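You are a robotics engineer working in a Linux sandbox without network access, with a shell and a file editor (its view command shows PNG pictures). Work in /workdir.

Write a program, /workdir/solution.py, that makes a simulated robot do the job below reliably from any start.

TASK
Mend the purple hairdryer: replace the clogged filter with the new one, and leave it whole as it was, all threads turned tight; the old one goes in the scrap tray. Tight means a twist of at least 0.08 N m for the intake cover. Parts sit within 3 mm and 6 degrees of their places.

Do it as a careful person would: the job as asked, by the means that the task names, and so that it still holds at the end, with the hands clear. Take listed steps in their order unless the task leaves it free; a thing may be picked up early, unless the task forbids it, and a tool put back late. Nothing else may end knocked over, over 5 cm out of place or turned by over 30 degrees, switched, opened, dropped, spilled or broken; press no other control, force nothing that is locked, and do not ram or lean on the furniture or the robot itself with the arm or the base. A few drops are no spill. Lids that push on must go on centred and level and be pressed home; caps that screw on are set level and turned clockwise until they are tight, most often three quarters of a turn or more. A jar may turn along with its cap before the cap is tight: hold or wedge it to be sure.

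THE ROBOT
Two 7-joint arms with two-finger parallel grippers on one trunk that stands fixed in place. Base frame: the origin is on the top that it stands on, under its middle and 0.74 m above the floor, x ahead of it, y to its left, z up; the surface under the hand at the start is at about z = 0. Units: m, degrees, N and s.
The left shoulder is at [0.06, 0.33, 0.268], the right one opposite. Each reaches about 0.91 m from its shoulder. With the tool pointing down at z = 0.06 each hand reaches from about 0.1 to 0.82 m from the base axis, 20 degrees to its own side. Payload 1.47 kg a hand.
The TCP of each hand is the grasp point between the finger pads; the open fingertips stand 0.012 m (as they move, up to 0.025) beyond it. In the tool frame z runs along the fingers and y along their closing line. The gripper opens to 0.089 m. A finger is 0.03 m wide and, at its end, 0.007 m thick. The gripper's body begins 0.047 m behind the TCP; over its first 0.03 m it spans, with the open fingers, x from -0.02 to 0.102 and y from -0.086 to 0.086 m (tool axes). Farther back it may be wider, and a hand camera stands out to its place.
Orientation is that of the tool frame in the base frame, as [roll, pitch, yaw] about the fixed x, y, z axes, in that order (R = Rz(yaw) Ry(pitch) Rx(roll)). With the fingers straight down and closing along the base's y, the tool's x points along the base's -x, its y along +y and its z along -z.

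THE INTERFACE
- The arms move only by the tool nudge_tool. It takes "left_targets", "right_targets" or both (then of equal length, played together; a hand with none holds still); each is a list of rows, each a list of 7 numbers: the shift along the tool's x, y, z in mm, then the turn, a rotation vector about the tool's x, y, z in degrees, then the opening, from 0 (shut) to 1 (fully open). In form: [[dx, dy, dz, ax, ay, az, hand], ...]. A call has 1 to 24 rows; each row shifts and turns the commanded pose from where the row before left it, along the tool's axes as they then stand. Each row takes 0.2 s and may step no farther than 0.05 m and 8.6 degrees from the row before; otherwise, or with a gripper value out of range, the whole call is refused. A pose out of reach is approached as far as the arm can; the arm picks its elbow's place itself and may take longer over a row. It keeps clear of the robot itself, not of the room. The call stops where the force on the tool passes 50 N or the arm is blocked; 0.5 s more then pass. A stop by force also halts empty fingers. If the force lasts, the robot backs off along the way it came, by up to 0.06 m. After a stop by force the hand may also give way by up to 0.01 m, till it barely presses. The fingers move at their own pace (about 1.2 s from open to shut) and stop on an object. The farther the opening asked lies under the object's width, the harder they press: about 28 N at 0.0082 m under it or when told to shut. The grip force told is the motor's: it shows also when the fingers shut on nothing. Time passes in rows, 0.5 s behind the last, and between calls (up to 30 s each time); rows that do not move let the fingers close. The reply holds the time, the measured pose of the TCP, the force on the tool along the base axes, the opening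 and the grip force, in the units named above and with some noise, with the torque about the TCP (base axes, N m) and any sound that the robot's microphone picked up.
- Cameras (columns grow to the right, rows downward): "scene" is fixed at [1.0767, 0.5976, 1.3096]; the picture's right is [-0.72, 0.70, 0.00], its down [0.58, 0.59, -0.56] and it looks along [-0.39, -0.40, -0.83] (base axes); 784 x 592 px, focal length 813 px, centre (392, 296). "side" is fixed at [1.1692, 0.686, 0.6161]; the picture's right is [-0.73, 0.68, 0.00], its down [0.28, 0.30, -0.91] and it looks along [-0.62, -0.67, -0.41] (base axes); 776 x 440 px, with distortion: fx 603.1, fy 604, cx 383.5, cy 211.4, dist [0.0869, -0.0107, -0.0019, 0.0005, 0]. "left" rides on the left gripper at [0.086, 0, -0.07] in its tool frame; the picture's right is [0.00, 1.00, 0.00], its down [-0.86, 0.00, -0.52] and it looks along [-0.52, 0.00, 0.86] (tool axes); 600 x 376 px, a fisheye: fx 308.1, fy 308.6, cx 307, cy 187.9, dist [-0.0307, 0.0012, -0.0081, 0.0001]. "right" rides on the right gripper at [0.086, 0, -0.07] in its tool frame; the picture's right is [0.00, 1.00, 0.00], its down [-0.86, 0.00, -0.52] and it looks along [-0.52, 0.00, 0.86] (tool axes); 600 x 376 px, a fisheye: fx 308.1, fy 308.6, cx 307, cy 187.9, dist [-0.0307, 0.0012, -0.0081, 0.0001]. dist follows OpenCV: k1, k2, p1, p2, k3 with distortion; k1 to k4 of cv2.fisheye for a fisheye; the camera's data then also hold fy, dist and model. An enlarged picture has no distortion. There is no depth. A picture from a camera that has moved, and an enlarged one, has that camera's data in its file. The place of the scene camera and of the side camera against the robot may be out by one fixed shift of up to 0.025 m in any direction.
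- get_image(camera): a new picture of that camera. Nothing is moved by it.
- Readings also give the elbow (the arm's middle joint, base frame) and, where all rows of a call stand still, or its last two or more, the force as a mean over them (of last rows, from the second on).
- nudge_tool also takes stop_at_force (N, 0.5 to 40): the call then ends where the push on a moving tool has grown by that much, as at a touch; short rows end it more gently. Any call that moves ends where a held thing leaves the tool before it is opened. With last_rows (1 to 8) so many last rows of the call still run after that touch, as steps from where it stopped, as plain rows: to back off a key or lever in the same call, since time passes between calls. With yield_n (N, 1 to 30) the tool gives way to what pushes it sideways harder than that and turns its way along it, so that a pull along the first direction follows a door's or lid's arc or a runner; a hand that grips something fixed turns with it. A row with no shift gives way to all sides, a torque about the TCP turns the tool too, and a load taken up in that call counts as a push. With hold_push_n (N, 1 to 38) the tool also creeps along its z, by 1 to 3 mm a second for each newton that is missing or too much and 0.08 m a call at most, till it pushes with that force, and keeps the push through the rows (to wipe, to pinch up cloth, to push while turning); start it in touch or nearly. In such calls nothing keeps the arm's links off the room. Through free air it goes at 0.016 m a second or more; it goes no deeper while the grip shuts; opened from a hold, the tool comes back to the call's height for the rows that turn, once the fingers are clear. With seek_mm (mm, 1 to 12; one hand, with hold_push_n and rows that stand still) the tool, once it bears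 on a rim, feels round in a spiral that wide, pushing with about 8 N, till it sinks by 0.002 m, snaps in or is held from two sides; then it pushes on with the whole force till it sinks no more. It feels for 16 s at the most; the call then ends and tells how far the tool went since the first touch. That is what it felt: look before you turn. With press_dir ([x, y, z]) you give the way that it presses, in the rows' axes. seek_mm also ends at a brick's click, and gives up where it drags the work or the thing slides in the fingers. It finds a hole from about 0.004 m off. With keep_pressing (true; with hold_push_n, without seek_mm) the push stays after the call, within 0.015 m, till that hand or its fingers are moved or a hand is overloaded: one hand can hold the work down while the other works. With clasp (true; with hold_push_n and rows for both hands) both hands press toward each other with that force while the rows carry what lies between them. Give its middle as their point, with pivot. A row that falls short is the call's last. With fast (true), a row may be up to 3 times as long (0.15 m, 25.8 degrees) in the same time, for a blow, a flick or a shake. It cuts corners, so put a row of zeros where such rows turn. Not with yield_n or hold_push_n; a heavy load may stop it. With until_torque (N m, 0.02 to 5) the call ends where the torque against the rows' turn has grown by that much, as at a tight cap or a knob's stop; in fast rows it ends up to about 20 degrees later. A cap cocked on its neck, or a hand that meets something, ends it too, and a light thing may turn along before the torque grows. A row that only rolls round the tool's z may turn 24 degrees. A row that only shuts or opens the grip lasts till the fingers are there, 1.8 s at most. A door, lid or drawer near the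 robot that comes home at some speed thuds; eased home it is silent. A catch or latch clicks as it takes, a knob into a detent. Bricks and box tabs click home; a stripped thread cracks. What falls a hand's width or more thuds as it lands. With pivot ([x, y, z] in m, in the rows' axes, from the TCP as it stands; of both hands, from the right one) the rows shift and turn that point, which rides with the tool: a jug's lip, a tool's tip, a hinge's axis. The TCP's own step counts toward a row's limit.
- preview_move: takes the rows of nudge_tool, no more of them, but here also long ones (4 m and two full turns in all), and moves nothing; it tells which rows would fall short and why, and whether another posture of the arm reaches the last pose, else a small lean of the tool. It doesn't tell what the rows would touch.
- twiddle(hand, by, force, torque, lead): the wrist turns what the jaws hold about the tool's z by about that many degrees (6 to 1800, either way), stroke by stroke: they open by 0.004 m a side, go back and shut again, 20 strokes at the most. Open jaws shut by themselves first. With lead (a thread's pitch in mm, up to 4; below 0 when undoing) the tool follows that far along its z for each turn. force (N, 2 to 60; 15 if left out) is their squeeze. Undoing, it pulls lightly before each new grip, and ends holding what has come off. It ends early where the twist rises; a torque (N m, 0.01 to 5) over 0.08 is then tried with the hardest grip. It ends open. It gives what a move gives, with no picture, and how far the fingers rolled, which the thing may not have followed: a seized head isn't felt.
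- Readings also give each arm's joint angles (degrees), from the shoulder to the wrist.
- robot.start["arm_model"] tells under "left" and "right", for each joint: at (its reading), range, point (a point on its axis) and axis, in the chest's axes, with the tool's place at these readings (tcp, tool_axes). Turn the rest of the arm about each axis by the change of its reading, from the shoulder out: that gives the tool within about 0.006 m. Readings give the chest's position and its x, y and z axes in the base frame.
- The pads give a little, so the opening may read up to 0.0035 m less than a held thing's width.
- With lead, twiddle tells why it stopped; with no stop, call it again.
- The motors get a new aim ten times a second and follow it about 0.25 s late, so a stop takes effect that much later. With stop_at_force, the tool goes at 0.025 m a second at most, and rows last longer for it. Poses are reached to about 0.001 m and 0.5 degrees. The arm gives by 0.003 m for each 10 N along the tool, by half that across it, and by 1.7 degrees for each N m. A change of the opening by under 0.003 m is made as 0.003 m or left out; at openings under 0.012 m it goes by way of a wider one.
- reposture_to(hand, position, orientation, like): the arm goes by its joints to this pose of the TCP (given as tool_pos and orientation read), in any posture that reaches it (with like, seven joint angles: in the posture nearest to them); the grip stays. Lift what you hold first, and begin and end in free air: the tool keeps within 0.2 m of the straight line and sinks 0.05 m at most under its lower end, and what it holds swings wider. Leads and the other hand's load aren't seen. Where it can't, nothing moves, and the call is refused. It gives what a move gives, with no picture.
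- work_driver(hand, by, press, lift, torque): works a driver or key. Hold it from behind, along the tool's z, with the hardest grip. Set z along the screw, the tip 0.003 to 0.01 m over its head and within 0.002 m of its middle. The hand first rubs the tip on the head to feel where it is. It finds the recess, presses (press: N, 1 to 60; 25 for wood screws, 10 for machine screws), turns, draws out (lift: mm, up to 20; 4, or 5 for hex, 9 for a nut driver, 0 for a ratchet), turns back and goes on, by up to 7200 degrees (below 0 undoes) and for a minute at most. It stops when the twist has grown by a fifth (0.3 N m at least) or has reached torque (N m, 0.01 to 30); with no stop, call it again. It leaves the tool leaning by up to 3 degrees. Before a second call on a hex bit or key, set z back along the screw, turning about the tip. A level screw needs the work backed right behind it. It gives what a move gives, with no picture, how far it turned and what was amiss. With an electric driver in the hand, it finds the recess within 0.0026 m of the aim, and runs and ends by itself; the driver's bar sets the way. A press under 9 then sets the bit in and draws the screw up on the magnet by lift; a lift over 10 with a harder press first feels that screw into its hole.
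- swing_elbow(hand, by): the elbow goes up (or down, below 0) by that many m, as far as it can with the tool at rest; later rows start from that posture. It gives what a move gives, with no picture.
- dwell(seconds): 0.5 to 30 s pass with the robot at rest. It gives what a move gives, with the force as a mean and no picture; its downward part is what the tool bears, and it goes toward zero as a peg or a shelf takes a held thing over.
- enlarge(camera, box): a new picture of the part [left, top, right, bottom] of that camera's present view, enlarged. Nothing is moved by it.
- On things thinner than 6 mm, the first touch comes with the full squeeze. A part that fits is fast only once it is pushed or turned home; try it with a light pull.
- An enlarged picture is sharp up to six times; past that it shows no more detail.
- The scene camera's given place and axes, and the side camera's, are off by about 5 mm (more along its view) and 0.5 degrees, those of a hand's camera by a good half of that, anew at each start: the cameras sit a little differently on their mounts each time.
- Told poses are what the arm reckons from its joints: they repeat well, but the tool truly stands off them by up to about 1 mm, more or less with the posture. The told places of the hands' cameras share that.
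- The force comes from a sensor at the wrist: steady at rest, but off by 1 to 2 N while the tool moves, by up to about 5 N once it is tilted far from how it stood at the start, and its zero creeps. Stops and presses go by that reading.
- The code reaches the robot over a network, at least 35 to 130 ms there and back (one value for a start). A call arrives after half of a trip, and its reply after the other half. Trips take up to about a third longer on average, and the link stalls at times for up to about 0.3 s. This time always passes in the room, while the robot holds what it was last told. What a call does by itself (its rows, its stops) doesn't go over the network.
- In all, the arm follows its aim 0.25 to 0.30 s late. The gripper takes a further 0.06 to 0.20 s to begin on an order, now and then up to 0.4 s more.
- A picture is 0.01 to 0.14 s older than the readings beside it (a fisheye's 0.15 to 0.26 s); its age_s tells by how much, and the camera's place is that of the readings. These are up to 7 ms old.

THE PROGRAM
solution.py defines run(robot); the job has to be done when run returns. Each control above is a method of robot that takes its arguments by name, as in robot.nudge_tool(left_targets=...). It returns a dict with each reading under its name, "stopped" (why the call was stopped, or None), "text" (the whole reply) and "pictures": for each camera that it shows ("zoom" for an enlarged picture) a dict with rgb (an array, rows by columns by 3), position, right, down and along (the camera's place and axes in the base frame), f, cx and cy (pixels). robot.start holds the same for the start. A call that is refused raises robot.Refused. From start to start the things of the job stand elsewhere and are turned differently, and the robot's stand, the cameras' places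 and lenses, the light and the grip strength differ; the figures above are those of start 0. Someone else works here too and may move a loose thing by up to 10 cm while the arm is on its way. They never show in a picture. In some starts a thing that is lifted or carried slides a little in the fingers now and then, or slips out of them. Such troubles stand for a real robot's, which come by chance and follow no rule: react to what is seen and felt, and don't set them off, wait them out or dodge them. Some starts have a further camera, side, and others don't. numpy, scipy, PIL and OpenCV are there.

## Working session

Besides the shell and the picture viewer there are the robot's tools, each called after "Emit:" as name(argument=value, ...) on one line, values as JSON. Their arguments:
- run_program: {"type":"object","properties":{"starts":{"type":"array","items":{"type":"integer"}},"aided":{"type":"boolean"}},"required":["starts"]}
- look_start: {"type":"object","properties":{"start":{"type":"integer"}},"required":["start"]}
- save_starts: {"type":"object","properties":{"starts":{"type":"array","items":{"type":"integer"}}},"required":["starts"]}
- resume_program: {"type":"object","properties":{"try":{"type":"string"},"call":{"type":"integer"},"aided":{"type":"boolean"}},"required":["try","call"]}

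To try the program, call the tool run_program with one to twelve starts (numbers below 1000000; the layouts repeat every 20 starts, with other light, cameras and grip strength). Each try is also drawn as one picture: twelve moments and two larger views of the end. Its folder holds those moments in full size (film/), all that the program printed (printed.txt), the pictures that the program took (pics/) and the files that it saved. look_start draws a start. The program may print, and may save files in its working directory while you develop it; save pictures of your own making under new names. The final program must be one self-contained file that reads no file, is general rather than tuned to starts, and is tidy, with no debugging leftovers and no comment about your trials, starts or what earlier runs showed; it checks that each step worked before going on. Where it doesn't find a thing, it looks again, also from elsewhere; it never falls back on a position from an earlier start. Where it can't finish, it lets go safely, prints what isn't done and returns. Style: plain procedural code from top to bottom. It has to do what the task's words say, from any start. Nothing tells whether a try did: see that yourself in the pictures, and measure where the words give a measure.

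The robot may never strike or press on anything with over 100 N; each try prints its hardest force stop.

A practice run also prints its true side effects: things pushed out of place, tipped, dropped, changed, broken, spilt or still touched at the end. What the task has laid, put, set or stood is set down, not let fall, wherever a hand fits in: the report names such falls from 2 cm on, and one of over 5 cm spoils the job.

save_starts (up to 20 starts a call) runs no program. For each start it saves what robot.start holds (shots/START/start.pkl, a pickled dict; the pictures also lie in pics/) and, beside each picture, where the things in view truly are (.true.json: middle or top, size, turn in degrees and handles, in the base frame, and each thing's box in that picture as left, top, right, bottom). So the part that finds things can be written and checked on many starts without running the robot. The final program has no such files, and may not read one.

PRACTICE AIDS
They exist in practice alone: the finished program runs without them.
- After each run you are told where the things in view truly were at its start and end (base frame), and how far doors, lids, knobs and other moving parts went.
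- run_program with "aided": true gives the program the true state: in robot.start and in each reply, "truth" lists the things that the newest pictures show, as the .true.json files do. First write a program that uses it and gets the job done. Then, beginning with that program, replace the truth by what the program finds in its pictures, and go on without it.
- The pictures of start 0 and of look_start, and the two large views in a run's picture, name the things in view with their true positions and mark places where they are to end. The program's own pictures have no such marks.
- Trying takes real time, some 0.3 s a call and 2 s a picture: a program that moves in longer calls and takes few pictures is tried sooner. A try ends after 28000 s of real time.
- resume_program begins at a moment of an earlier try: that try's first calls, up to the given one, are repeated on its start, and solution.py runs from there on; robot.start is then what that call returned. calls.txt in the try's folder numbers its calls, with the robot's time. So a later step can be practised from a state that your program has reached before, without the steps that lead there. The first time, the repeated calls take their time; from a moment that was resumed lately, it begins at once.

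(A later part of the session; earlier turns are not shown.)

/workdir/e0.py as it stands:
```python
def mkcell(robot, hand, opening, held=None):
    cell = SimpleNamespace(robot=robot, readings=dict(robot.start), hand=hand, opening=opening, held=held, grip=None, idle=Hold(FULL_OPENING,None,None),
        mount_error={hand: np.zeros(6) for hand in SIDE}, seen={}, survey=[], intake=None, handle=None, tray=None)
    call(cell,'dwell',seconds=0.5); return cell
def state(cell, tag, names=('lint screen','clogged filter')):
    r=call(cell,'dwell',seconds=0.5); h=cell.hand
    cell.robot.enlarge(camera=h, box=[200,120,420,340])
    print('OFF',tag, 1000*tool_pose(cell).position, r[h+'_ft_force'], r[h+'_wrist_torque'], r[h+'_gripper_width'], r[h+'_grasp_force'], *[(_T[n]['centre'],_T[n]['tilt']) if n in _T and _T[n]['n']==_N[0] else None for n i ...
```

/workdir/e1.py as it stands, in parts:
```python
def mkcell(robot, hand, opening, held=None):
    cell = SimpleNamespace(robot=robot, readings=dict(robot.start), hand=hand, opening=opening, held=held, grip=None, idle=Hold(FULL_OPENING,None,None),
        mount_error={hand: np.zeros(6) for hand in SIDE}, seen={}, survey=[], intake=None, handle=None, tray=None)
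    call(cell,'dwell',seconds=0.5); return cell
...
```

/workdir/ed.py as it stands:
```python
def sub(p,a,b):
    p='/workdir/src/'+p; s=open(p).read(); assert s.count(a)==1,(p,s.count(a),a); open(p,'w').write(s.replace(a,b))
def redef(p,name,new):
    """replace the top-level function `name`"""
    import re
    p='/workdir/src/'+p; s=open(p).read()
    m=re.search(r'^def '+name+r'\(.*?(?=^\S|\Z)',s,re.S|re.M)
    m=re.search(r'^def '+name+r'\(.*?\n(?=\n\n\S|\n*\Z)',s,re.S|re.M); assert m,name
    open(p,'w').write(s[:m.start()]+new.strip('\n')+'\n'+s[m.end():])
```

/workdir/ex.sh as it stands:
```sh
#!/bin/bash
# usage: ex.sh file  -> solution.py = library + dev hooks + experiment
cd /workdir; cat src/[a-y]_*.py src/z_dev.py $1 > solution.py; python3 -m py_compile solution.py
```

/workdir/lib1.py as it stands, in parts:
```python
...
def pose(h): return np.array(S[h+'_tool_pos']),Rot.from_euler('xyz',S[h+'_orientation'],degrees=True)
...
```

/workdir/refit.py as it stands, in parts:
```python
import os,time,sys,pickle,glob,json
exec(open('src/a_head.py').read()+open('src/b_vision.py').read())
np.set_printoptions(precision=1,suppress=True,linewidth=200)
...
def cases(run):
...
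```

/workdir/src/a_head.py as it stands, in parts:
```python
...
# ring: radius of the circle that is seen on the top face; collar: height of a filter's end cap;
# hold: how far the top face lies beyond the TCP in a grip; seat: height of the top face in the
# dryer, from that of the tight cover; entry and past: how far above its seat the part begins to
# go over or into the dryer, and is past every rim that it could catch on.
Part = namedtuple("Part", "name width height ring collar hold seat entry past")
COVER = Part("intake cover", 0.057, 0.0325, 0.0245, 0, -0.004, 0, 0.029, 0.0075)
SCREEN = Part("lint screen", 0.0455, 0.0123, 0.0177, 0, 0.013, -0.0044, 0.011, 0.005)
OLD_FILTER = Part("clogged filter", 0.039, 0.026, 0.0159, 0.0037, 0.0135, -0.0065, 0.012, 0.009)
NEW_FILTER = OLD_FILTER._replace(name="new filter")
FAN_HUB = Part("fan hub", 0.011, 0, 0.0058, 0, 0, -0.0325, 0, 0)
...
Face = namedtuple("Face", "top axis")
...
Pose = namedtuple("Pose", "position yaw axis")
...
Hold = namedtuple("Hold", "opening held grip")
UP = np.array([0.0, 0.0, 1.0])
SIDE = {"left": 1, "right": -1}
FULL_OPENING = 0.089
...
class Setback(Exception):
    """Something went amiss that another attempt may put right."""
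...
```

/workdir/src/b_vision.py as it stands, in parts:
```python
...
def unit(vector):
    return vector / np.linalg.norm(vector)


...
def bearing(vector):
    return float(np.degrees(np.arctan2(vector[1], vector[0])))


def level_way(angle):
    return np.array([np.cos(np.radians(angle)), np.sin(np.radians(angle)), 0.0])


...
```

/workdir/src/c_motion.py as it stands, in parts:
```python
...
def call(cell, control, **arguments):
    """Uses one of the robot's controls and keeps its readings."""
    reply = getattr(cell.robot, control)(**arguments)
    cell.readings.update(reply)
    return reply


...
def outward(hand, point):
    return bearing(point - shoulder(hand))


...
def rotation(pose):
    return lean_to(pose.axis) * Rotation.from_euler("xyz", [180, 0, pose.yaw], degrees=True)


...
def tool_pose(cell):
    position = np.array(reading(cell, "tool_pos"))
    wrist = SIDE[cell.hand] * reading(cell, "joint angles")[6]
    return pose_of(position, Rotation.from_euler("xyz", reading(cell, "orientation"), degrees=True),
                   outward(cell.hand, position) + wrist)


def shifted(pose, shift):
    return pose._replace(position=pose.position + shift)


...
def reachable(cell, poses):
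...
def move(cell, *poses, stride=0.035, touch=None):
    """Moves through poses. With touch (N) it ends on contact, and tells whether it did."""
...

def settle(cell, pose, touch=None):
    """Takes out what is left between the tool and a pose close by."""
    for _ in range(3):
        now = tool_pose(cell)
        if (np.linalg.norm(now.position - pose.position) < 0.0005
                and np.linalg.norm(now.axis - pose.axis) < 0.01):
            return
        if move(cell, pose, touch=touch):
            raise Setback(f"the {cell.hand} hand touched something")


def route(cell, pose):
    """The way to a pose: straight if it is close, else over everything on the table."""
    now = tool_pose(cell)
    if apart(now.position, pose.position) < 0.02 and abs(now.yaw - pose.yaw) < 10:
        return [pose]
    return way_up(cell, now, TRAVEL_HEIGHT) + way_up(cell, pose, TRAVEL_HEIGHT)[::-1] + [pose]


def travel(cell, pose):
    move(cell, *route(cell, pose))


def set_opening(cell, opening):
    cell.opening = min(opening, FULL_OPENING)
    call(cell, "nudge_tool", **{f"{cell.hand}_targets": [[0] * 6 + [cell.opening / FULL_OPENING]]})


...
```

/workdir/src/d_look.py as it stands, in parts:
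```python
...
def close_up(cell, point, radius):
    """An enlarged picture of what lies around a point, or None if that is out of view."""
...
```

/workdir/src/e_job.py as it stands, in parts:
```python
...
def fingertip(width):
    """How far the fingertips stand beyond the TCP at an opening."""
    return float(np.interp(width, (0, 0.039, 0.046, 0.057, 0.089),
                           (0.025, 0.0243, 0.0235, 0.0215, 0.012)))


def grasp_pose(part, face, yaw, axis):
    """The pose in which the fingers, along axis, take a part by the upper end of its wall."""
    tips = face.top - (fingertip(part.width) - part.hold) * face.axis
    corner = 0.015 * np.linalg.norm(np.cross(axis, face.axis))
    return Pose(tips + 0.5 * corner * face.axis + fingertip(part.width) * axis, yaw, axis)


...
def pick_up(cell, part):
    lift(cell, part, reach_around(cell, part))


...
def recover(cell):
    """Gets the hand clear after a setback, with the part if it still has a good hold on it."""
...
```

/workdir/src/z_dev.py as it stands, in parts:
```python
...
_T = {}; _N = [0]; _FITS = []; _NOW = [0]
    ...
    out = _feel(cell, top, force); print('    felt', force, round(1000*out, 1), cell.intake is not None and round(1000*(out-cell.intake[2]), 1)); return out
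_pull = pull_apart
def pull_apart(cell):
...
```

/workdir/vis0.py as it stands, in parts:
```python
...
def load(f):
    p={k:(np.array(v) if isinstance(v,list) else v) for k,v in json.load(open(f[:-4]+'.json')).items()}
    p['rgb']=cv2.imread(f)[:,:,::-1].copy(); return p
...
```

```bash
cd /workdir && grep OFF runs/033_start103/printed.txt | cut -c1-200; python3 -c "
import json,glob
f=sorted(glob.glob('runs/033_start103/pics/*true.json'))
print(f[-1:] and open(f[-1]).read()[:900])"
```

```text
OFF y [-78.  -62.5  -0.3]
OFF shut [0.  0.  0.1] [551.7  64.4 196.1] [-0.5, -0.8, 0.3] [0.11, -0.07, -0.01] 0.0456 17.9 ([0.552, 0.064, 0.178], 0) ([0.553, 0.064, 0.169], 0)
OFF   up [552.8  65.  203.3] [-0.3, -0.7, -0.2] [0.09, -0.04, -0.01] 0.0456 16.8 ([0.553, 0.065, 0.185], 0) ([0.553, 0.064, 0.169], 0)
OFF shut [ 0.2 -0.5  0.1] [552.3  64.5 196.1] [-0.4, -0.6, 0.2] [0.08, -0.07, 0.0] 0.0456 17.4 ([0.553, 0.064, 0.178], 0) ([0.553, 0.064, 0.169], 0)
OFF   up [552.6  65.2 203.4] [-0.3, -0.7, 0.0] [0.1, -0.05, 0.01] 0.0456 17.8 ([0.553, 0.065, 0.185], 0) ([0.553, 0.065, 0.169], 0)
OFF shut [-0.2 -2.  -0.9] [553.3  65.8 197.1] [-0.4, -0.6, 0.3] [0.08, -0.06, 0.0] 0.0456 17.5 ([0.554, 0.066, 0.178], 0) ([0.553, 0.065, 0.169], 0)
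OFF   up [552.7  64.8 202.8] [-0.3, -0.5, 0.0] [0.08, -0.05, 0.0] 0.0456 17.5 ([0.553, 0.065, 0.184], 0) ([0.552, 0.064, 0.175], 0)
OFF   high [554.1  65.4 246. ] [-0.5, -0.3, 0.0] [0.03, -0.07, 0.0] 0.0456 17.2 ([0.554, 0.065, 0.227], 0) ([0.554, 0.064, 0.218], 0)
[]
```

```bash
cd /workdir && cat > t1.py <<'EOF'
from refit import *
for run in sorted(glob.glob('runs/029_start*')):
    out=[]
    for f,p,part,guess,half,sunk,old,tr,T in cases(run):
        if old is None: continue
        j=json.load(open(f+'.json'))
        y=1000*(old.top-np.array(j['position']))@np.array(j['right'])
        if p['hinge'] is not None: out.append(f'{part.name[:3]}{y:+.1f}')
    print(run[9:],' '.join(out))
EOF
python3 t1.py; grep -h " cal " runs/029_start10[0-3]/printed.txt | cut -c1-120
```

```text
start100 int-0.1 int-0.1 lin+0.0 lin+0.1 clo+0.1 clo+0.1 new+0.1 new+0.1 lin+0.1 lin+0.1 int+0.0 int+0.0
start101 int+0.2 int+0.2 lin+0.0 lin+0.0 clo+0.1 clo+0.1 new+0.1 new+0.1 lin+0.1 lin+0.1 int+0.1 int+0.1
start102 int-0.3 int-0.3
start103 int+0.1 int+0.1 lin+0.5 lin+0.5 lin+0.5 lin+0.5 clo+0.0 clo+0.0 clo+0.1 clo+0.1 new+0.1 new+0.1 lin+0.0 lin+0.0 lin+0.1 lin+0.1 int+0.0 int+0.1
start104 int-0.2 int-0.1 lin+0.0 lin-0.0 clo-0.1 clo-0.0 new-0.1 new-0.0 lin+0.0 lin-0.0 int+0.1 int+0.1
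start105 int+0.4 int+0.3 lin-0.0 lin-0.0 clo+0.0 clo+0.0 new+0.1 new+0.1 lin+0.0 lin-0.0 int+0.1 int+0.0
start106 int-0.1 int-0.1 lin-0.0 lin+0.0 clo-0.1 clo-0.0 new-0.0 new-0.0 lin+0.0 lin-0.0 int+0.0 int+0.0
start107 int-0.0 int-0.0 lin+0.0 lin+0.1 clo-0.0 clo+0.0 new+0.1 new+0.1 lin-0.0 lin-0.0 int+0.1 int+0.0 int+0.0 int+0.0 int+0.0 int+0.1 int+0.1 int+0.1 int+0.1 int+0.1
start108 int-0.1 int-0.0 lin-0.1 lin-0.2 clo-0.1 clo-0.1 new-0.1 new-0.2 lin-0.1 lin-0.1 int-0.2 int-0.2
start109 int+0.0 int+0.0 lin+0.1 lin+0.1 clo+0.2 clo+0.1 new+0.2 new+0.2 lin+0.2 lin+0.2 int+0.2 int+0.3 int+0.3 int+0.3 int+0.3 int+0.3 int+0.3 int+0.3 int+0.3 int+0.3
start17 int-0.2 int-0.2 lin-0.1 lin-0.1 lin-0.1 lin-0.1 clo-0.2 clo-0.2
start18 int+0.1 int+0.0 lin-0.1 lin-0.1 clo+0.1 clo+0.1 new-0.1 new-0.1 lin-0.0 lin-0.1 int-0.2 int-0.2
    cal right [553.8  63.7 188.7] [-1.4 -1.6  1.2] [ 0.1 -0.3  0. ] handle 180.0
    cal left [552.8  63.7 188.2] [ 1.5 -1.9  2.9] [0.1 0.1 0. ] handle 180.0
    cal right [553.1  64.3 188.9] [-2.4 -3.9  0.2] [ 0.2 -0.   0.1] handle 175.0
    cal left [553.1  64.8 187.6] [-0.8 -3.4  4. ] [-0.  -0.2 -0.4] handle 180.0
    cal left [ 365.7 -133.2  188. ] [ 0.8 -1.7  2.4] [-0.   0.2  0.2] handle 135.0
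    cal right [ 364.7 -134.7  187.8] [ 1.  -2.   1.2] [ 0.4 -0.2 -0.1] handle 140.0
    cal right [552.1  63.5 188.4] [-1.6  0.3 -1.2] [-0.  -0.1 -0. ] handle 175.0
    cal left [552.7  64.  187.7] [ 1.1 -2.   4.1] [ 0.  -0.2 -0. ] handle 180.0
```

```bash
cd /workdir && cat > t1.py <<'EOF'
from refit import *
for run in sorted(glob.glob('runs/02[289]_start*')):
    out=[]
    for f,p,part,guess,half,sunk,old,tr,T in cases(run):
        if old is None or p['hinge'] is None: continue
        j=json.load(open(f+'.json'))
        d,a=np.array(j['down']),np.array(j['along'])
        z=-0.5155*d+0.857*a; x=-0.857*d-0.5155*a
        v=old.top-np.array(j['position'])
        dz=1000*(v@z-0.07-part.hold); dx=1000*(v@x+0.086); t=np.degrees(np.arccos(min(1,-old.axis@z)))
        if abs(dz)>2.2 or t>3 or abs(dx)>2.5: out.append(f'{f[-8:-5]}{part.name[:3]} z{dz:+.0f} x{dx:+.0f} t{t:.0f};')
    if out: print(run[5:],' '.join(out[:7]))
EOF
python3 t1.py
```

```text
022_start10 223new z+7 x+0 t0; 226new z+6 x+1 t0;
022_start11 099int z+3 x-0 t1; 102int z+3 x-0 t0;
022_start12 129lin z+3 x-1 t0; 134lin z+3 x-1 t0;
022_start8 101int z+3 x-0 t0; 104int z+3 x-1 t0; 273new z+2 x+1 t13; 277new z+2 x+1 t12;
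028_start15 291int z-1 x+0 t3; 294int z-1 x+0 t3;
028_start16 103int z+5 x-1 t4;
028_start17 160lin z-5 x-1 t0; 165lin z-6 x-0 t0; 175clo z+2 x+2 t0; 178clo z+3 x+2 t1; 276new z+4 x-2 t10; 279new z+4 x-1 t10;
028_start18 272new z+4 x-3 t17; 275new z+5 x-3 t17;
028_start19 103int z+3 x-0 t0; 107int z+2 x-0 t0;
028_start9 100int z+1 x-3 t0; 103int z+1 x-3 t0;
029_start100 173clo z+2 x-1 t0;
029_start102 116int z+5 x+2 t1; 119int z+5 x+2 t1;
029_start103 140lin z+9 x+3 t8; 143lin z+9 x+3 t8; 170lin z+9 x+3 t8; 173lin z+9 x+3 t7; 185clo z+7 x-1 t0; 189clo z+7 x-1 t0;
029_start104 133lin z+1 x-3 t0; 137lin z+1 x-3 t0;
029_start105 166clo z+4 x+0 t0; 169clo z+4 x+0 t0;
029_start17 187lin z-2 x-1 t0; 190lin z-4 x-1 t1;
029_start18 098int z+2 x-1 t0; 102int z+2 x-1 t0; 246new z+3 x+2 t12; 250new z+3 x+2 t12;
```

```bash
cd /workdir && cat > p1.py <<'EOF'
from ed import *
sub('a_head.py','''# hold: how far the top face lies beyond the TCP in a grip; seat: height of the top face in the
# dryer, from that of the tight cover; entry and past: how far above its seat the part begins to
# go over or into the dryer, and is past every rim that it could catch on.
Part = namedtuple("Part", "name width height ring collar hold seat entry past")
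COVER = Part("intake cover", 0.057, 0.0325, 0.0245, 0, -0.004, 0, 0.029, 0.0075)
SCREEN = Part("lint screen", 0.0455, 0.0123, 0.0177, 0, 0.013, -0.0044, 0.011, 0.005)
OLD_FILTER = Part("clogged filter", 0.039, 0.026, 0.0159, 0.0037, 0.0135, -0.0065, 0.012, 0.009)
NEW_FILTER = OLD_FILTER._replace(name="new filter")''','''# depth: how far the fingertips go past the top face in a grip; seat: height of the top face in
# the dryer, from that of the tight cover; entry and past: how far above its seat the part begins
# to go over or into the dryer, and is past every rim that it could catch on.
Part = namedtuple("Part", "name width height ring collar depth seat entry past")
COVER = Part("intake cover", 0.057, 0.0325, 0.0245, 0, 0.0255, 0, 0.029, 0.0075)
SCREEN = Part("lint screen", 0.0455, 0.0123, 0.0177, 0, 0.0145, -0.0044, 0.011, 0.0055)
OLD_FILTER = Part("clogged filter", 0.039, 0.026, 0.0159, 0.0037, 0.0127, -0.0065, 0.012, 0.009)
NEW_FILTER = OLD_FILTER._replace(name="new filter", depth=0.019)''')
sub('e_job.py','''    tips = face.top - (fingertip(part.width) - part.hold) * face.axis
''','''    depth = part.depth if face.top[2] > 0.1 else min(part.depth, part.height - 0.0015)
    tips = face.top - depth * face.axis
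''')
redef('c_motion.py','settle','''
def settle(cell, pose, touch=None):
    """Takes out what is left between the tool and a pose close by, most so from jaw to jaw."""
    for _ in range(8):
        now = tool_pose(cell)
        miss = np.abs(rotation(pose).inv().apply(now.position - pose.position))
        if all(miss < [0.0005, 0.0003, 0.0006]) and np.linalg.norm(now.axis - pose.axis) < 0.01:
            return
        if move(cell, pose, touch=touch):
            raise Setback(f"the {cell.hand} hand touched something")
''')
sub('z_dev.py','''_pull = pull_apart''','''_settle = settle
def settle(cell, pose, touch=None):
    n = _N[0]; _settle(cell, pose, touch); print('    settled', _N[0]-n, 1000*rotation(pose).inv().apply(tool_pose(cell).position-pose.position))
_pull = pull_apart''')
EOF
python3 p1.py; grep -h " cal " runs/029_start102/printed.txt runs/029_start17/printed.txt | cut -c1-100
cat >> e0.py <<'EOF'
def views_of(cell, point, tag, yaws=(-120,-30,60,135), heights=(0.27,)):
    for h in heights:
      for d in yaws:
        p=Pose(np.array([*point[:2],h]), outward(cell.hand,point)+d, UP)
        if not reachable(cell, route(cell,p)): continue
        travel(cell,p); call(cell,'dwell',seconds=0.5)
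        pic=close_up(cell,np.array(point),0.065)
        if pic: _SHOTS.append((tag,pic,{k:v for k,v in _T.items() if v['n']==_N[0]}))
    _pk.dump(_SHOTS,open('shots.pkl','wb'))
_SHOTS=[]
EOF
cat e0.py > e1.py; cat >> e1.py <<'EOF'
def _run(robot):
    cell = mkcell(robot,'right',0.089)
    robot.get_image(camera='scene'); robot.get_image(camera='right')
    c=np.array(_T['clogged filter']['centre']); print('OFF',_T['clogged filter'],_T.get('lint screen'))
    views_of(cell,c,'stack' if c[1]<-0.1 else 'old')
EOF
./ex.sh e1.py
```

```text
    cal left [ 365.7 -133.2  188. ] [ 0.8 -1.7  2.4] [-0.   0.2  0.2] handle 135.0
    cal right [ 364.7 -134.7  187.8] [ 1.  -2.   1.2] [ 0.4 -0.2 -0.1] handle 140.0
    cal right [554.   65.  188.3] [3.2 2.3 4.3] [ 0.2 -0.4 -0.2] handle 180.0
    cal left [552.9  64.1 188.6] [-1.6  1.4  3.4] [0.1 0.3 0.2] handle 180.0
```

Emit:
resume_program(try="runs/029_start102", call=130, aided=true)

```text
start 102: the program crashed; ended at 234 s after 7 calls; force stops 0; side effects: none; picture: runs/034_start102/film.png
truly, at the start (base frame, m): new filter middle [0.476, -0.223, 0.021], turned 135.0 degrees; intake cover middle [0.366, -0.133, 0.173], turned 135.0 degrees; scrap top [0.076, 0.161, 0.004], turned 139.0 degrees; purple hairdryer middle [0.322, -0.09, 0.093], turned 135.0 degrees; dryer holder middle [0.335, -0.102, 0.07], turned 135.0 degrees; dryer service board middle [0.321, -0.223, 0.004], turned 135.0 degrees
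truly, at the end (base frame, m): new filter middle [0.476, -0.223, 0.021], turned 135.0 degrees; lint screen middle [0.403, -0.251, 0.032], turned 89.0 degrees; intake cover middle [0.365, -0.286, 0.024], turned -3.0 degrees; clogged filter middle [0.395, -0.247, 0.03], turned 89.0 degrees; scrap top [0.076, 0.161, 0.004], turned 139.0 degrees; purple hairdryer middle [0.323, -0.09, 0.093], turned 134.0 degrees; dryer service board middle [0.321, -0.223, 0.004], turned 135.0 degrees; dryer holder middle [0.335, -0.103, 0.07], turned 135.0 degrees; dryer leaflet middle [0.29, -0.572, 0.133], turned 135.0 degrees
OFF {'name': 'clogged filter', 'centre': [0.395, -0.247, 0.03], 'size': [0.039, 0.039, 0.026], 'yaw': 89.0, 'tilt': 79, 'foot_top_z': [0.003, 0.057], 'n': 3} {'name': 'lint screen', 'centre': [0.403, -0.251, 0.032], 'size': [0.046, 0.046, 0.012], 'yaw': 89.0, 'tilt': 79, 'foot_top_z': [0.002, 0.062], 'n': 3}
Traceback (most recent call last):
  File "solution.py", line 1444, in run
    try: _run(_Spy(robot)); print('\n' * 2500)
         ~~~~^^^^^^^^^^^^^
  File "solution.py", line 1469, in _run
    views_of(cell,c,'stack' if c[1]<-0.1 else 'old')
    ~~~~~~~~^^^^^^^^^^^^^^^^^^^^^^^^^^^^^^^^^^^^^^^^
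  File "solution.py", line 1461, in views_of
    pic=close_up(cell,np.array(point),0.065)
  File "solution.py", line 766, in close_up
    camera = hand_camera(cell)
  File "solution.py", line 756, in hand_camera
    picture = start["pictures"][cell.hand]
              ~~~~~~~~~~~~~~~~~^^^^^^^^^^^
KeyError: 'right'
```

Emit:
resume_program(try="runs/029_start17", call=210, aided=true)

```text
start 17: the program crashed; ended at 349 s after 6 calls; force stops 0; side effects: none; picture: runs/035_start17/film.png
truly, at the start (base frame, m): new filter middle [0.694, 0.079, 0.021], turned 180.0 degrees; intake cover middle [0.553, 0.064, 0.173], turned 180.0 degrees; scrap top [0.16, 0.165, 0.004], turned -157.0 degrees; purple hairdryer middle [0.492, 0.064, 0.093], turned 180.0 degrees; scrap tray middle [0.16, 0.165, 0.012], turned -157.0 degrees
truly, at the end (base frame, m): new filter middle [0.694, 0.079, 0.021], turned 180.0 degrees; lint screen middle [0.46, -0.116, 0.014], turned -118.0 degrees; intake cover middle [0.571, -0.069, 0.024], turned 95.0 degrees; clogged filter middle [0.385, 0.049, 0.028], turned 72.0 degrees; scrap top [0.16, 0.165, 0.004], turned -157.0 degrees; purple hairdryer middle [0.492, 0.064, 0.093], turned -180.0 degrees; dryer holder middle [0.509, 0.064, 0.07], turned 180.0 degrees; dryer service board middle [0.584, -0.031, 0.004], turned 180.0 degrees; scrap tray middle [0.16, 0.165, 0.012], turned -157.0 degrees
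truly, parts that move: pink mailer left front ear turns from 90 (shut) to 0 (open) degrees: -0 at the start, -0 to -0 on the way, -0 at the end; pink mailer front wall turns from 90 (shut) to 0 (open) degrees: 0 at the start, 0 to 0 on the way, 0 at the end; pink mailer right front ear turns from 90 (shut) to 0 (open) degrees: -0 at the start, -0 to -0 on the way, -0 at the end
OFF {'name': 'clogged filter', 'centre': [0.385, 0.049, 0.028], 'size': [0.039, 0.039, 0.026], 'yaw': 72.0, 'tilt': 90, 'foot_top_z': [0.0, 0.055], 'n': 3} {'name': 'lint screen', 'centre': [0.46, -0.116, 0.014], 'size': [0.046, 0.046, 0.012], 'yaw': -118.0, 'tilt': 0, 'foot_top_z': [0.008, 0.02], 'n': 3}
Traceback (most recent call last):
  File "solution.py", line 1444, in run
    try: _run(_Spy(robot)); print('\n' * 2500)
         ~~~~^^^^^^^^^^^^^
  File "solution.py", line 1469, in _run
    views_of(cell,c,'stack' if c[1]<-0.1 else 'old')
    ~~~~~~~~^^^^^^^^^^^^^^^^^^^^^^^^^^^^^^^^^^^^^^^^
  File "solution.py", line 1461, in views_of
    pic=close_up(cell,np.array(point),0.065)
  File "solution.py", line 766, in close_up
    camera = hand_camera(cell)
  File "solution.py", line 756, in hand_camera
    picture = start["pictures"][cell.hand]
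              ~~~~~~~~~~~~~~~~~^^^^^^^^^^^
KeyError: 'right'
```

```bash
cd /workdir && cat > e0.py <<'EOF'
def mkcell(robot, hand, opening, held=None, cal={}):
    start=dict(robot.dwell(seconds=0.5)); start['pictures']={}
    for cam in ('scene','side','left','right'):
        try: start['pictures'][cam]=robot.get_image(camera=cam)['pictures'][cam]
        except robot.Refused: pass
    robot.start=start
    cell = SimpleNamespace(robot=robot, readings=dict(start), hand=hand, opening=opening, held=held, grip=None, idle=Hold(FULL_OPENING,None,None),
        mount_error={h: np.r_[np.array(cal.get(h,[0]*6)[:3])/1000, np.radians(cal.get(h,[0]*6)[3:])] for h in SIDE}, seen={}, survey=[], intake=None, handle=None, tray=None)
    return cell
def state(cell, tag, names=('lint screen','clogged filter')):
    r=call(cell,'dwell',seconds=0.5); h=cell.hand
    cell.robot.enlarge(camera=h, box=[200,120,420,340])
    print('OFF',tag, 1000*tool_pose(cell).position, r[h+'_ft_force'], r[h+'_wrist_torque'], r[h+'_gripper_width'], r[h+'_grasp_force'], *[(_T[n]['centre'],_T[n]['tilt']) if n in _T and _T[n]['n']==_N[0] else None for n in names])
_SHOTS=[]
def views_of(cell, point, tag, yaws=(-120,-30,60,135), heights=(0.27,)):
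    for h in heights:
      for d in yaws:
        p=Pose(np.array([*point[:2],h]), outward(cell.hand,point)+d, UP)
        if not reachable(cell, route(cell,p)): continue
        travel(cell,p); call(cell,'dwell',seconds=0.5)
        pic=close_up(cell,np.array(point),0.065)
        if pic: _SHOTS.append((tag,dict(pic),{k:v for k,v in _T.items() if v['n']==_N[0]}))
    _pk.dump(_SHOTS,open('shots.pkl','wb'))
CAL={102:dict(left=[.8,-1.7,2.4,0,.2,.2],right=[1,-2,1.2,.4,-.2,-.1]),17:dict(right=[3.2,2.3,4.3,.2,-.4,-.2],left=[-1.6,1.4,3.4,.1,.3,.2])}
def truly(name):
    x=_T[name]; return Face(np.array([*x['centre'][:2],x['foot_top_z'][1]]),UP)
def topple(cell, part, spot, yaw=None, lean=88, z=0.075):
    """drop the held part from a level hand"""
    way=level_way(outward(cell.hand,spot)+(yaw or 0))
    axis=unit(np.cos(np.radians(lean))*UP-np.sin(np.radians(lean))*way)
    y=bearing(way)
    p=Pose(np.array([*spot[:2],z]),y,axis)
    move(cell,*route(cell,Pose(np.array([*spot[:2],0.27]),y,UP)), p._replace(position=p.position+0.12*UP), p)
    set_opening(cell,part.width+0.02); cell.held=None; call(cell,'dwell',seconds=1.0)
    move(cell,shifted(p,0.15*UP),Pose(np.array([*spot[:2],0.27]),y,UP))
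    cell.robot.get_image(camera=cell.hand); cell.robot.get_image(camera='scene'); print('OFF toppled',_T[part.name])
EOF
cat e0.py > e1.py; cat >> e1.py <<'EOF'
def _run(robot):
    n=102 if robot.start['right_tool_pos'][1]<0 else 17
    cell = mkcell(robot,'right',0.089,cal=CAL[n])
    c=np.array(_T['clogged filter']['centre'])
    views_of(cell,c,'stack' if n==102 else 'old')
    if n==102: return
    cell.intake=np.array([.5535,.0645,.1885]); cell.handle=level_way(180)
    for part,name in ((COVER,'intake cover'),(SCREEN,'lint screen'),(NEW_FILTER,'new filter')): cell.seen[part]=truly(name)
    for part,spot in ((COVER,(.62,-.16)),(SCREEN,(.40,-.10)),(NEW_FILTER,(.58,-.04))):
        try:
            pick_up(cell,part)
            if cell.hand=='left': spot=(.55,.25)
            topple(cell,part,np.array([*spot,0]),z=0.08 if part is not SCREEN else 0.1,lean=88 if part is not SCREEN else 100)
            c=np.array(_T[part.name]['centre']); cell.seen[part]=Face(c,UP); views_of(cell,c,part.name)
        except (Setback,Stuck) as e: print('OFF',e); recover(cell)
EOF
./ex.sh e1.py
```

```text
(no output)
```

Emit:
resume_program(try="runs/029_start102", call=130, aided=true)

```text
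start 102: the program ran to its end; ended at 248 s after 22 calls; force stops 0; side effects: none; picture: runs/036_start102/film.png
truly, at the start (base frame, m): new filter middle [0.476, -0.223, 0.021], turned 135.0 degrees; intake cover middle [0.366, -0.133, 0.173], turned 135.0 degrees; scrap top [0.076, 0.161, 0.004], turned 139.0 degrees; purple hairdryer middle [0.322, -0.09, 0.093], turned 135.0 degrees; dryer holder middle [0.335, -0.102, 0.07], turned 135.0 degrees; dryer service board middle [0.321, -0.223, 0.004], turned 135.0 degrees
truly, at the end (base frame, m): new filter middle [0.476, -0.223, 0.021], turned 135.0 degrees; lint screen middle [0.403, -0.251, 0.032], turned 89.0 degrees; intake cover middle [0.365, -0.286, 0.024], turned -3.0 degrees; clogged filter middle [0.395, -0.247, 0.03], turned 89.0 degrees; scrap top [0.076, 0.161, 0.004], turned 139.0 degrees; purple hairdryer middle [0.323, -0.09, 0.093], turned 134.0 degrees; dryer service board middle [0.321, -0.223, 0.004], turned 135.0 degrees; dryer holder middle [0.335, -0.103, 0.07], turned 135.0 degrees; dryer leaflet middle [0.29, -0.572, 0.133], turned 135.0 degrees
```

Emit:
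resume_program(try="runs/029_start17", call=210, aided=true)

```text
start 17: the program ran to its end; ended at 364 s after 21 calls; force stops 0; side effects: none; picture: runs/037_start17/film.png
truly, at the start (base frame, m): new filter middle [0.694, 0.079, 0.021], turned 180.0 degrees; intake cover middle [0.553, 0.064, 0.173], turned 180.0 degrees; scrap top [0.16, 0.165, 0.004], turned -157.0 degrees; purple hairdryer middle [0.492, 0.064, 0.093], turned 180.0 degrees; scrap tray middle [0.16, 0.165, 0.012], turned -157.0 degrees
truly, at the end (base frame, m): new filter middle [0.694, 0.079, 0.021], turned 180.0 degrees; lint screen middle [0.46, -0.116, 0.014], turned -118.0 degrees; intake cover middle [0.571, -0.069, 0.024], turned 95.0 degrees; clogged filter middle [0.385, 0.049, 0.028], turned 72.0 degrees; scrap top [0.16, 0.165, 0.004], turned -157.0 degrees; purple hairdryer middle [0.492, 0.064, 0.093], turned -180.0 degrees; dryer holder middle [0.509, 0.064, 0.07], turned 180.0 degrees; dryer service board middle [0.584, -0.031, 0.004], turned 180.0 degrees; scrap tray middle [0.16, 0.165, 0.012], turned -157.0 degrees
```

```bash
cd /workdir && grep -hE "OFF|settled|stopped" runs/037_start17/printed.txt | cut -c1-200; python3 -c "
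import pickle,cv2,numpy as np,glob
S=[s for f in sorted(glob.glob('runs/03[67]*/shots.pkl')) for s in pickle.load(open(f,'rb'))]
O=[]
for tag,p,T in S:
    im=cv2.resize(p['rgb'],(400,400),interpolation=cv2.INTER_AREA); cv2.putText(im,tag,(5,25),0,0.8,(255,255,0),2); O.append(im)
O+=[0*O[0]]*(-len(O)%4); cv2.imwrite('m.png',np.vstack([np.hstack(O[i:i+4]) for i in range(0,len(O),4)])[...,::-1]); print(len(S))"
```

```text
8
```

```bash
cd /workdir && sed -i "s/n=102 if robot.start.*/n=17/" e1.py && ./ex.sh e1.py && rm runs/037_start17/shots.pkl
```

```text
(no output)
```

Emit:
resume_program(try="runs/029_start17", call=210, aided=true)

```text
start 17: the program crashed; ended at 417 s after 47 calls; force stops 0; side effects: dr screen is still touched; picture: runs/038_start17/film.png
truly, at the start (base frame, m): new filter middle [0.694, 0.079, 0.021], turned 180.0 degrees; intake cover middle [0.553, 0.064, 0.173], turned 180.0 degrees; scrap top [0.16, 0.165, 0.004], turned -157.0 degrees; purple hairdryer middle [0.492, 0.064, 0.093], turned 180.0 degrees; scrap tray middle [0.16, 0.165, 0.012], turned -157.0 degrees
truly, at the end (base frame, m): new filter middle [0.694, 0.079, 0.021], turned 180.0 degrees; lint screen middle [0.37, -0.119, 0.233], turned -67.0 degrees; intake cover middle [0.495, -0.304, 0.016], turned -138.0 degrees; clogged filter middle [0.385, 0.049, 0.028], turned 72.0 degrees; scrap top [0.16, 0.165, 0.004], turned -157.0 degrees; purple hairdryer middle [0.492, 0.064, 0.093], turned -180.0 degrees; dryer holder middle [0.509, 0.064, 0.07], turned 180.0 degrees; dryer service board middle [0.584, -0.031, 0.004], turned 180.0 degrees; scrap tray middle [0.16, 0.165, 0.012], turned -157.0 degrees
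truly, parts that move: pink mailer left front ear turns from 90 (shut) to 0 (open) degrees: -0 at the start, -0 to -0 on the way, -0 at the end; pink mailer front wall turns from 90 (shut) to 0 (open) degrees: 0 at the start, 0 to 0 on the way, 0 at the end
hing outside); the commanded pose is now the measured one
    37 400s lint screen [ 460.9 -115.7   19.4] tilt 0.2 n 90 q 0.99 T [460, -116, 14] tilt 0 err [ 0.9  0.3 -0.6] 0.2s
    41 405s lint screen [ 461.1 -115.7   19.5] tilt 0.1 n 90 q 0.99 T [460, -116, 14] tilt 0 err [ 1.1  0.3 -0.5] 0.2s
    settled 2 [-0.3  0.2 -0.4]
    # 46 nudge_tool right [0.3989, -0.0996, 0.2282] F [2.7, 2.0, -0.9] T [0.06, -0.07, -0.03] w 0.0452 [88, -73, -83, 171, -176, 44, 106] ['hardest press of base, trunk or arm so far: 59 N', 'stops so far: 1']
OFF the right hand fell short of its aim
    # 47 nudge_tool right [0.3555, -0.1293, 0.2358] F [2.7, 2.0, -1.1] T [0.07, -0.09, -0.03] w 0.0452 [68, -77, -77, 180, -174, 33, 103] ['hardest press of base, trunk or arm so far: 59 N', 'stops so far: 1']
Traceback (most recent call last):
  File "solution.py", line 1495, in _run
    topple(cell,part,np.array([*spot,0]),z=0.08 if part is not SCREEN else 0.1,lean=88 if part is not SCREEN else 100)
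    ~~~~~~^^^^^^^^^^^^^^^^^^^^^^^^^^^^^^^^^^^^^^^^^^^^^^^^^^^^^^^^^^^^^^^^^^^^^^^^^^^^^^^^^^^^^^^^^^^^^^^^^^^^^^^^^^^^
  File "solution.py", line 1479, in topple
    move(cell,*route(cell,Pose(np.array([*spot[:2],0.27]),y,UP)), p._replace(position=p.position+0.12*UP), p)
    ~~~~^^^^^^^^^^^^^^^^^^^^^^^^^^^^^^^^^^^^^^^^^^^^^^^^^^^^^^^^^^^^^^^^^^^^^^^^^^^^^^^^^^^^^^^^^^^^^^^^^^^^^
  File "solution.py", line 606, in move
    raise Setback(f"the {cell.hand} hand fell short of its aim")
<run_path>.Setback: the right hand fell short of its aim

During handling of the above exception, another exception occurred:

Traceback (most recent call last):
  File "solution.py", line 1444, in run
    try: _run(_Spy(robot)); print('\n' * 2500)
         ~~~~^^^^^^^^^^^^^
  File "solution.py", line 1497, in _run
    except (Setback,Stuck) as e: print('OFF',e); recover(cell)
                                                 ~~~~~~~^^^^^^
  File "solution.py", line 1324, in recover
    back_out(cell)
    ~~~~~~~~^^^^^^
  File "solution.py", line 652, in back_out
    move(cell, *straightened(now)[::-1])
    ~~~~^^^^^^^^^^^^^^^^^^^^^^^^^^^^^^^^
  File "solution.py", line 606, in move
    raise Setback(f"the {cell.hand} hand fell short of its aim")
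<run_path>.Setback: the right hand fell short of its aim
```

```bash
cd /workdir && grep -hE "OFF|settled|stopped" runs/038_start17/printed.txt | cut -c1-200; cat > t2.py <<'EOF'
import pickle,cv2,numpy as np,glob,sys
S=[s for g in sys.argv[1:] for f in sorted(glob.glob(f'runs/{g}*/shots.pkl')) for s in pickle.load(open(f,'rb'))]
O=[]
for tag,p,T in S:
    im=cv2.resize(p['rgb'],(400,400),interpolation=cv2.INTER_AREA); cv2.putText(im,tag,(5,25),0,0.8,(255,255,0),2); O.append(im)
O+=[0*O[0]]*(-len(O)%4); cv2.imwrite('m.png',np.vstack([np.hstack(O[i:i+4]) for i in range(0,len(O),4)])[...,::-1]); print(len(S))
EOF
python3 t2.py 036 038
```

```text
    settled 0 [ 0.5 -0.2 -0.4]
    # 33 nudge_tool right [0.6193, -0.1599, 0.1222] F [2.6, 2.7, -1.1] T [0.04, -0.15, -0.29] w 0.0559 ['the right wrist leant on something, up to 70 N', 'hardest press of base, trunk or arm so far: 5
OFF the right hand was stopped: stopped in row 4 (right hand): the arm was blocked (hand on something outside); the commanded pose is now the measured one
    settled 2 [-0.3  0.2 -0.4]
OFF the right hand fell short of its aim
    except (Setback,Stuck) as e: print('OFF',e); recover(cell)
8
```

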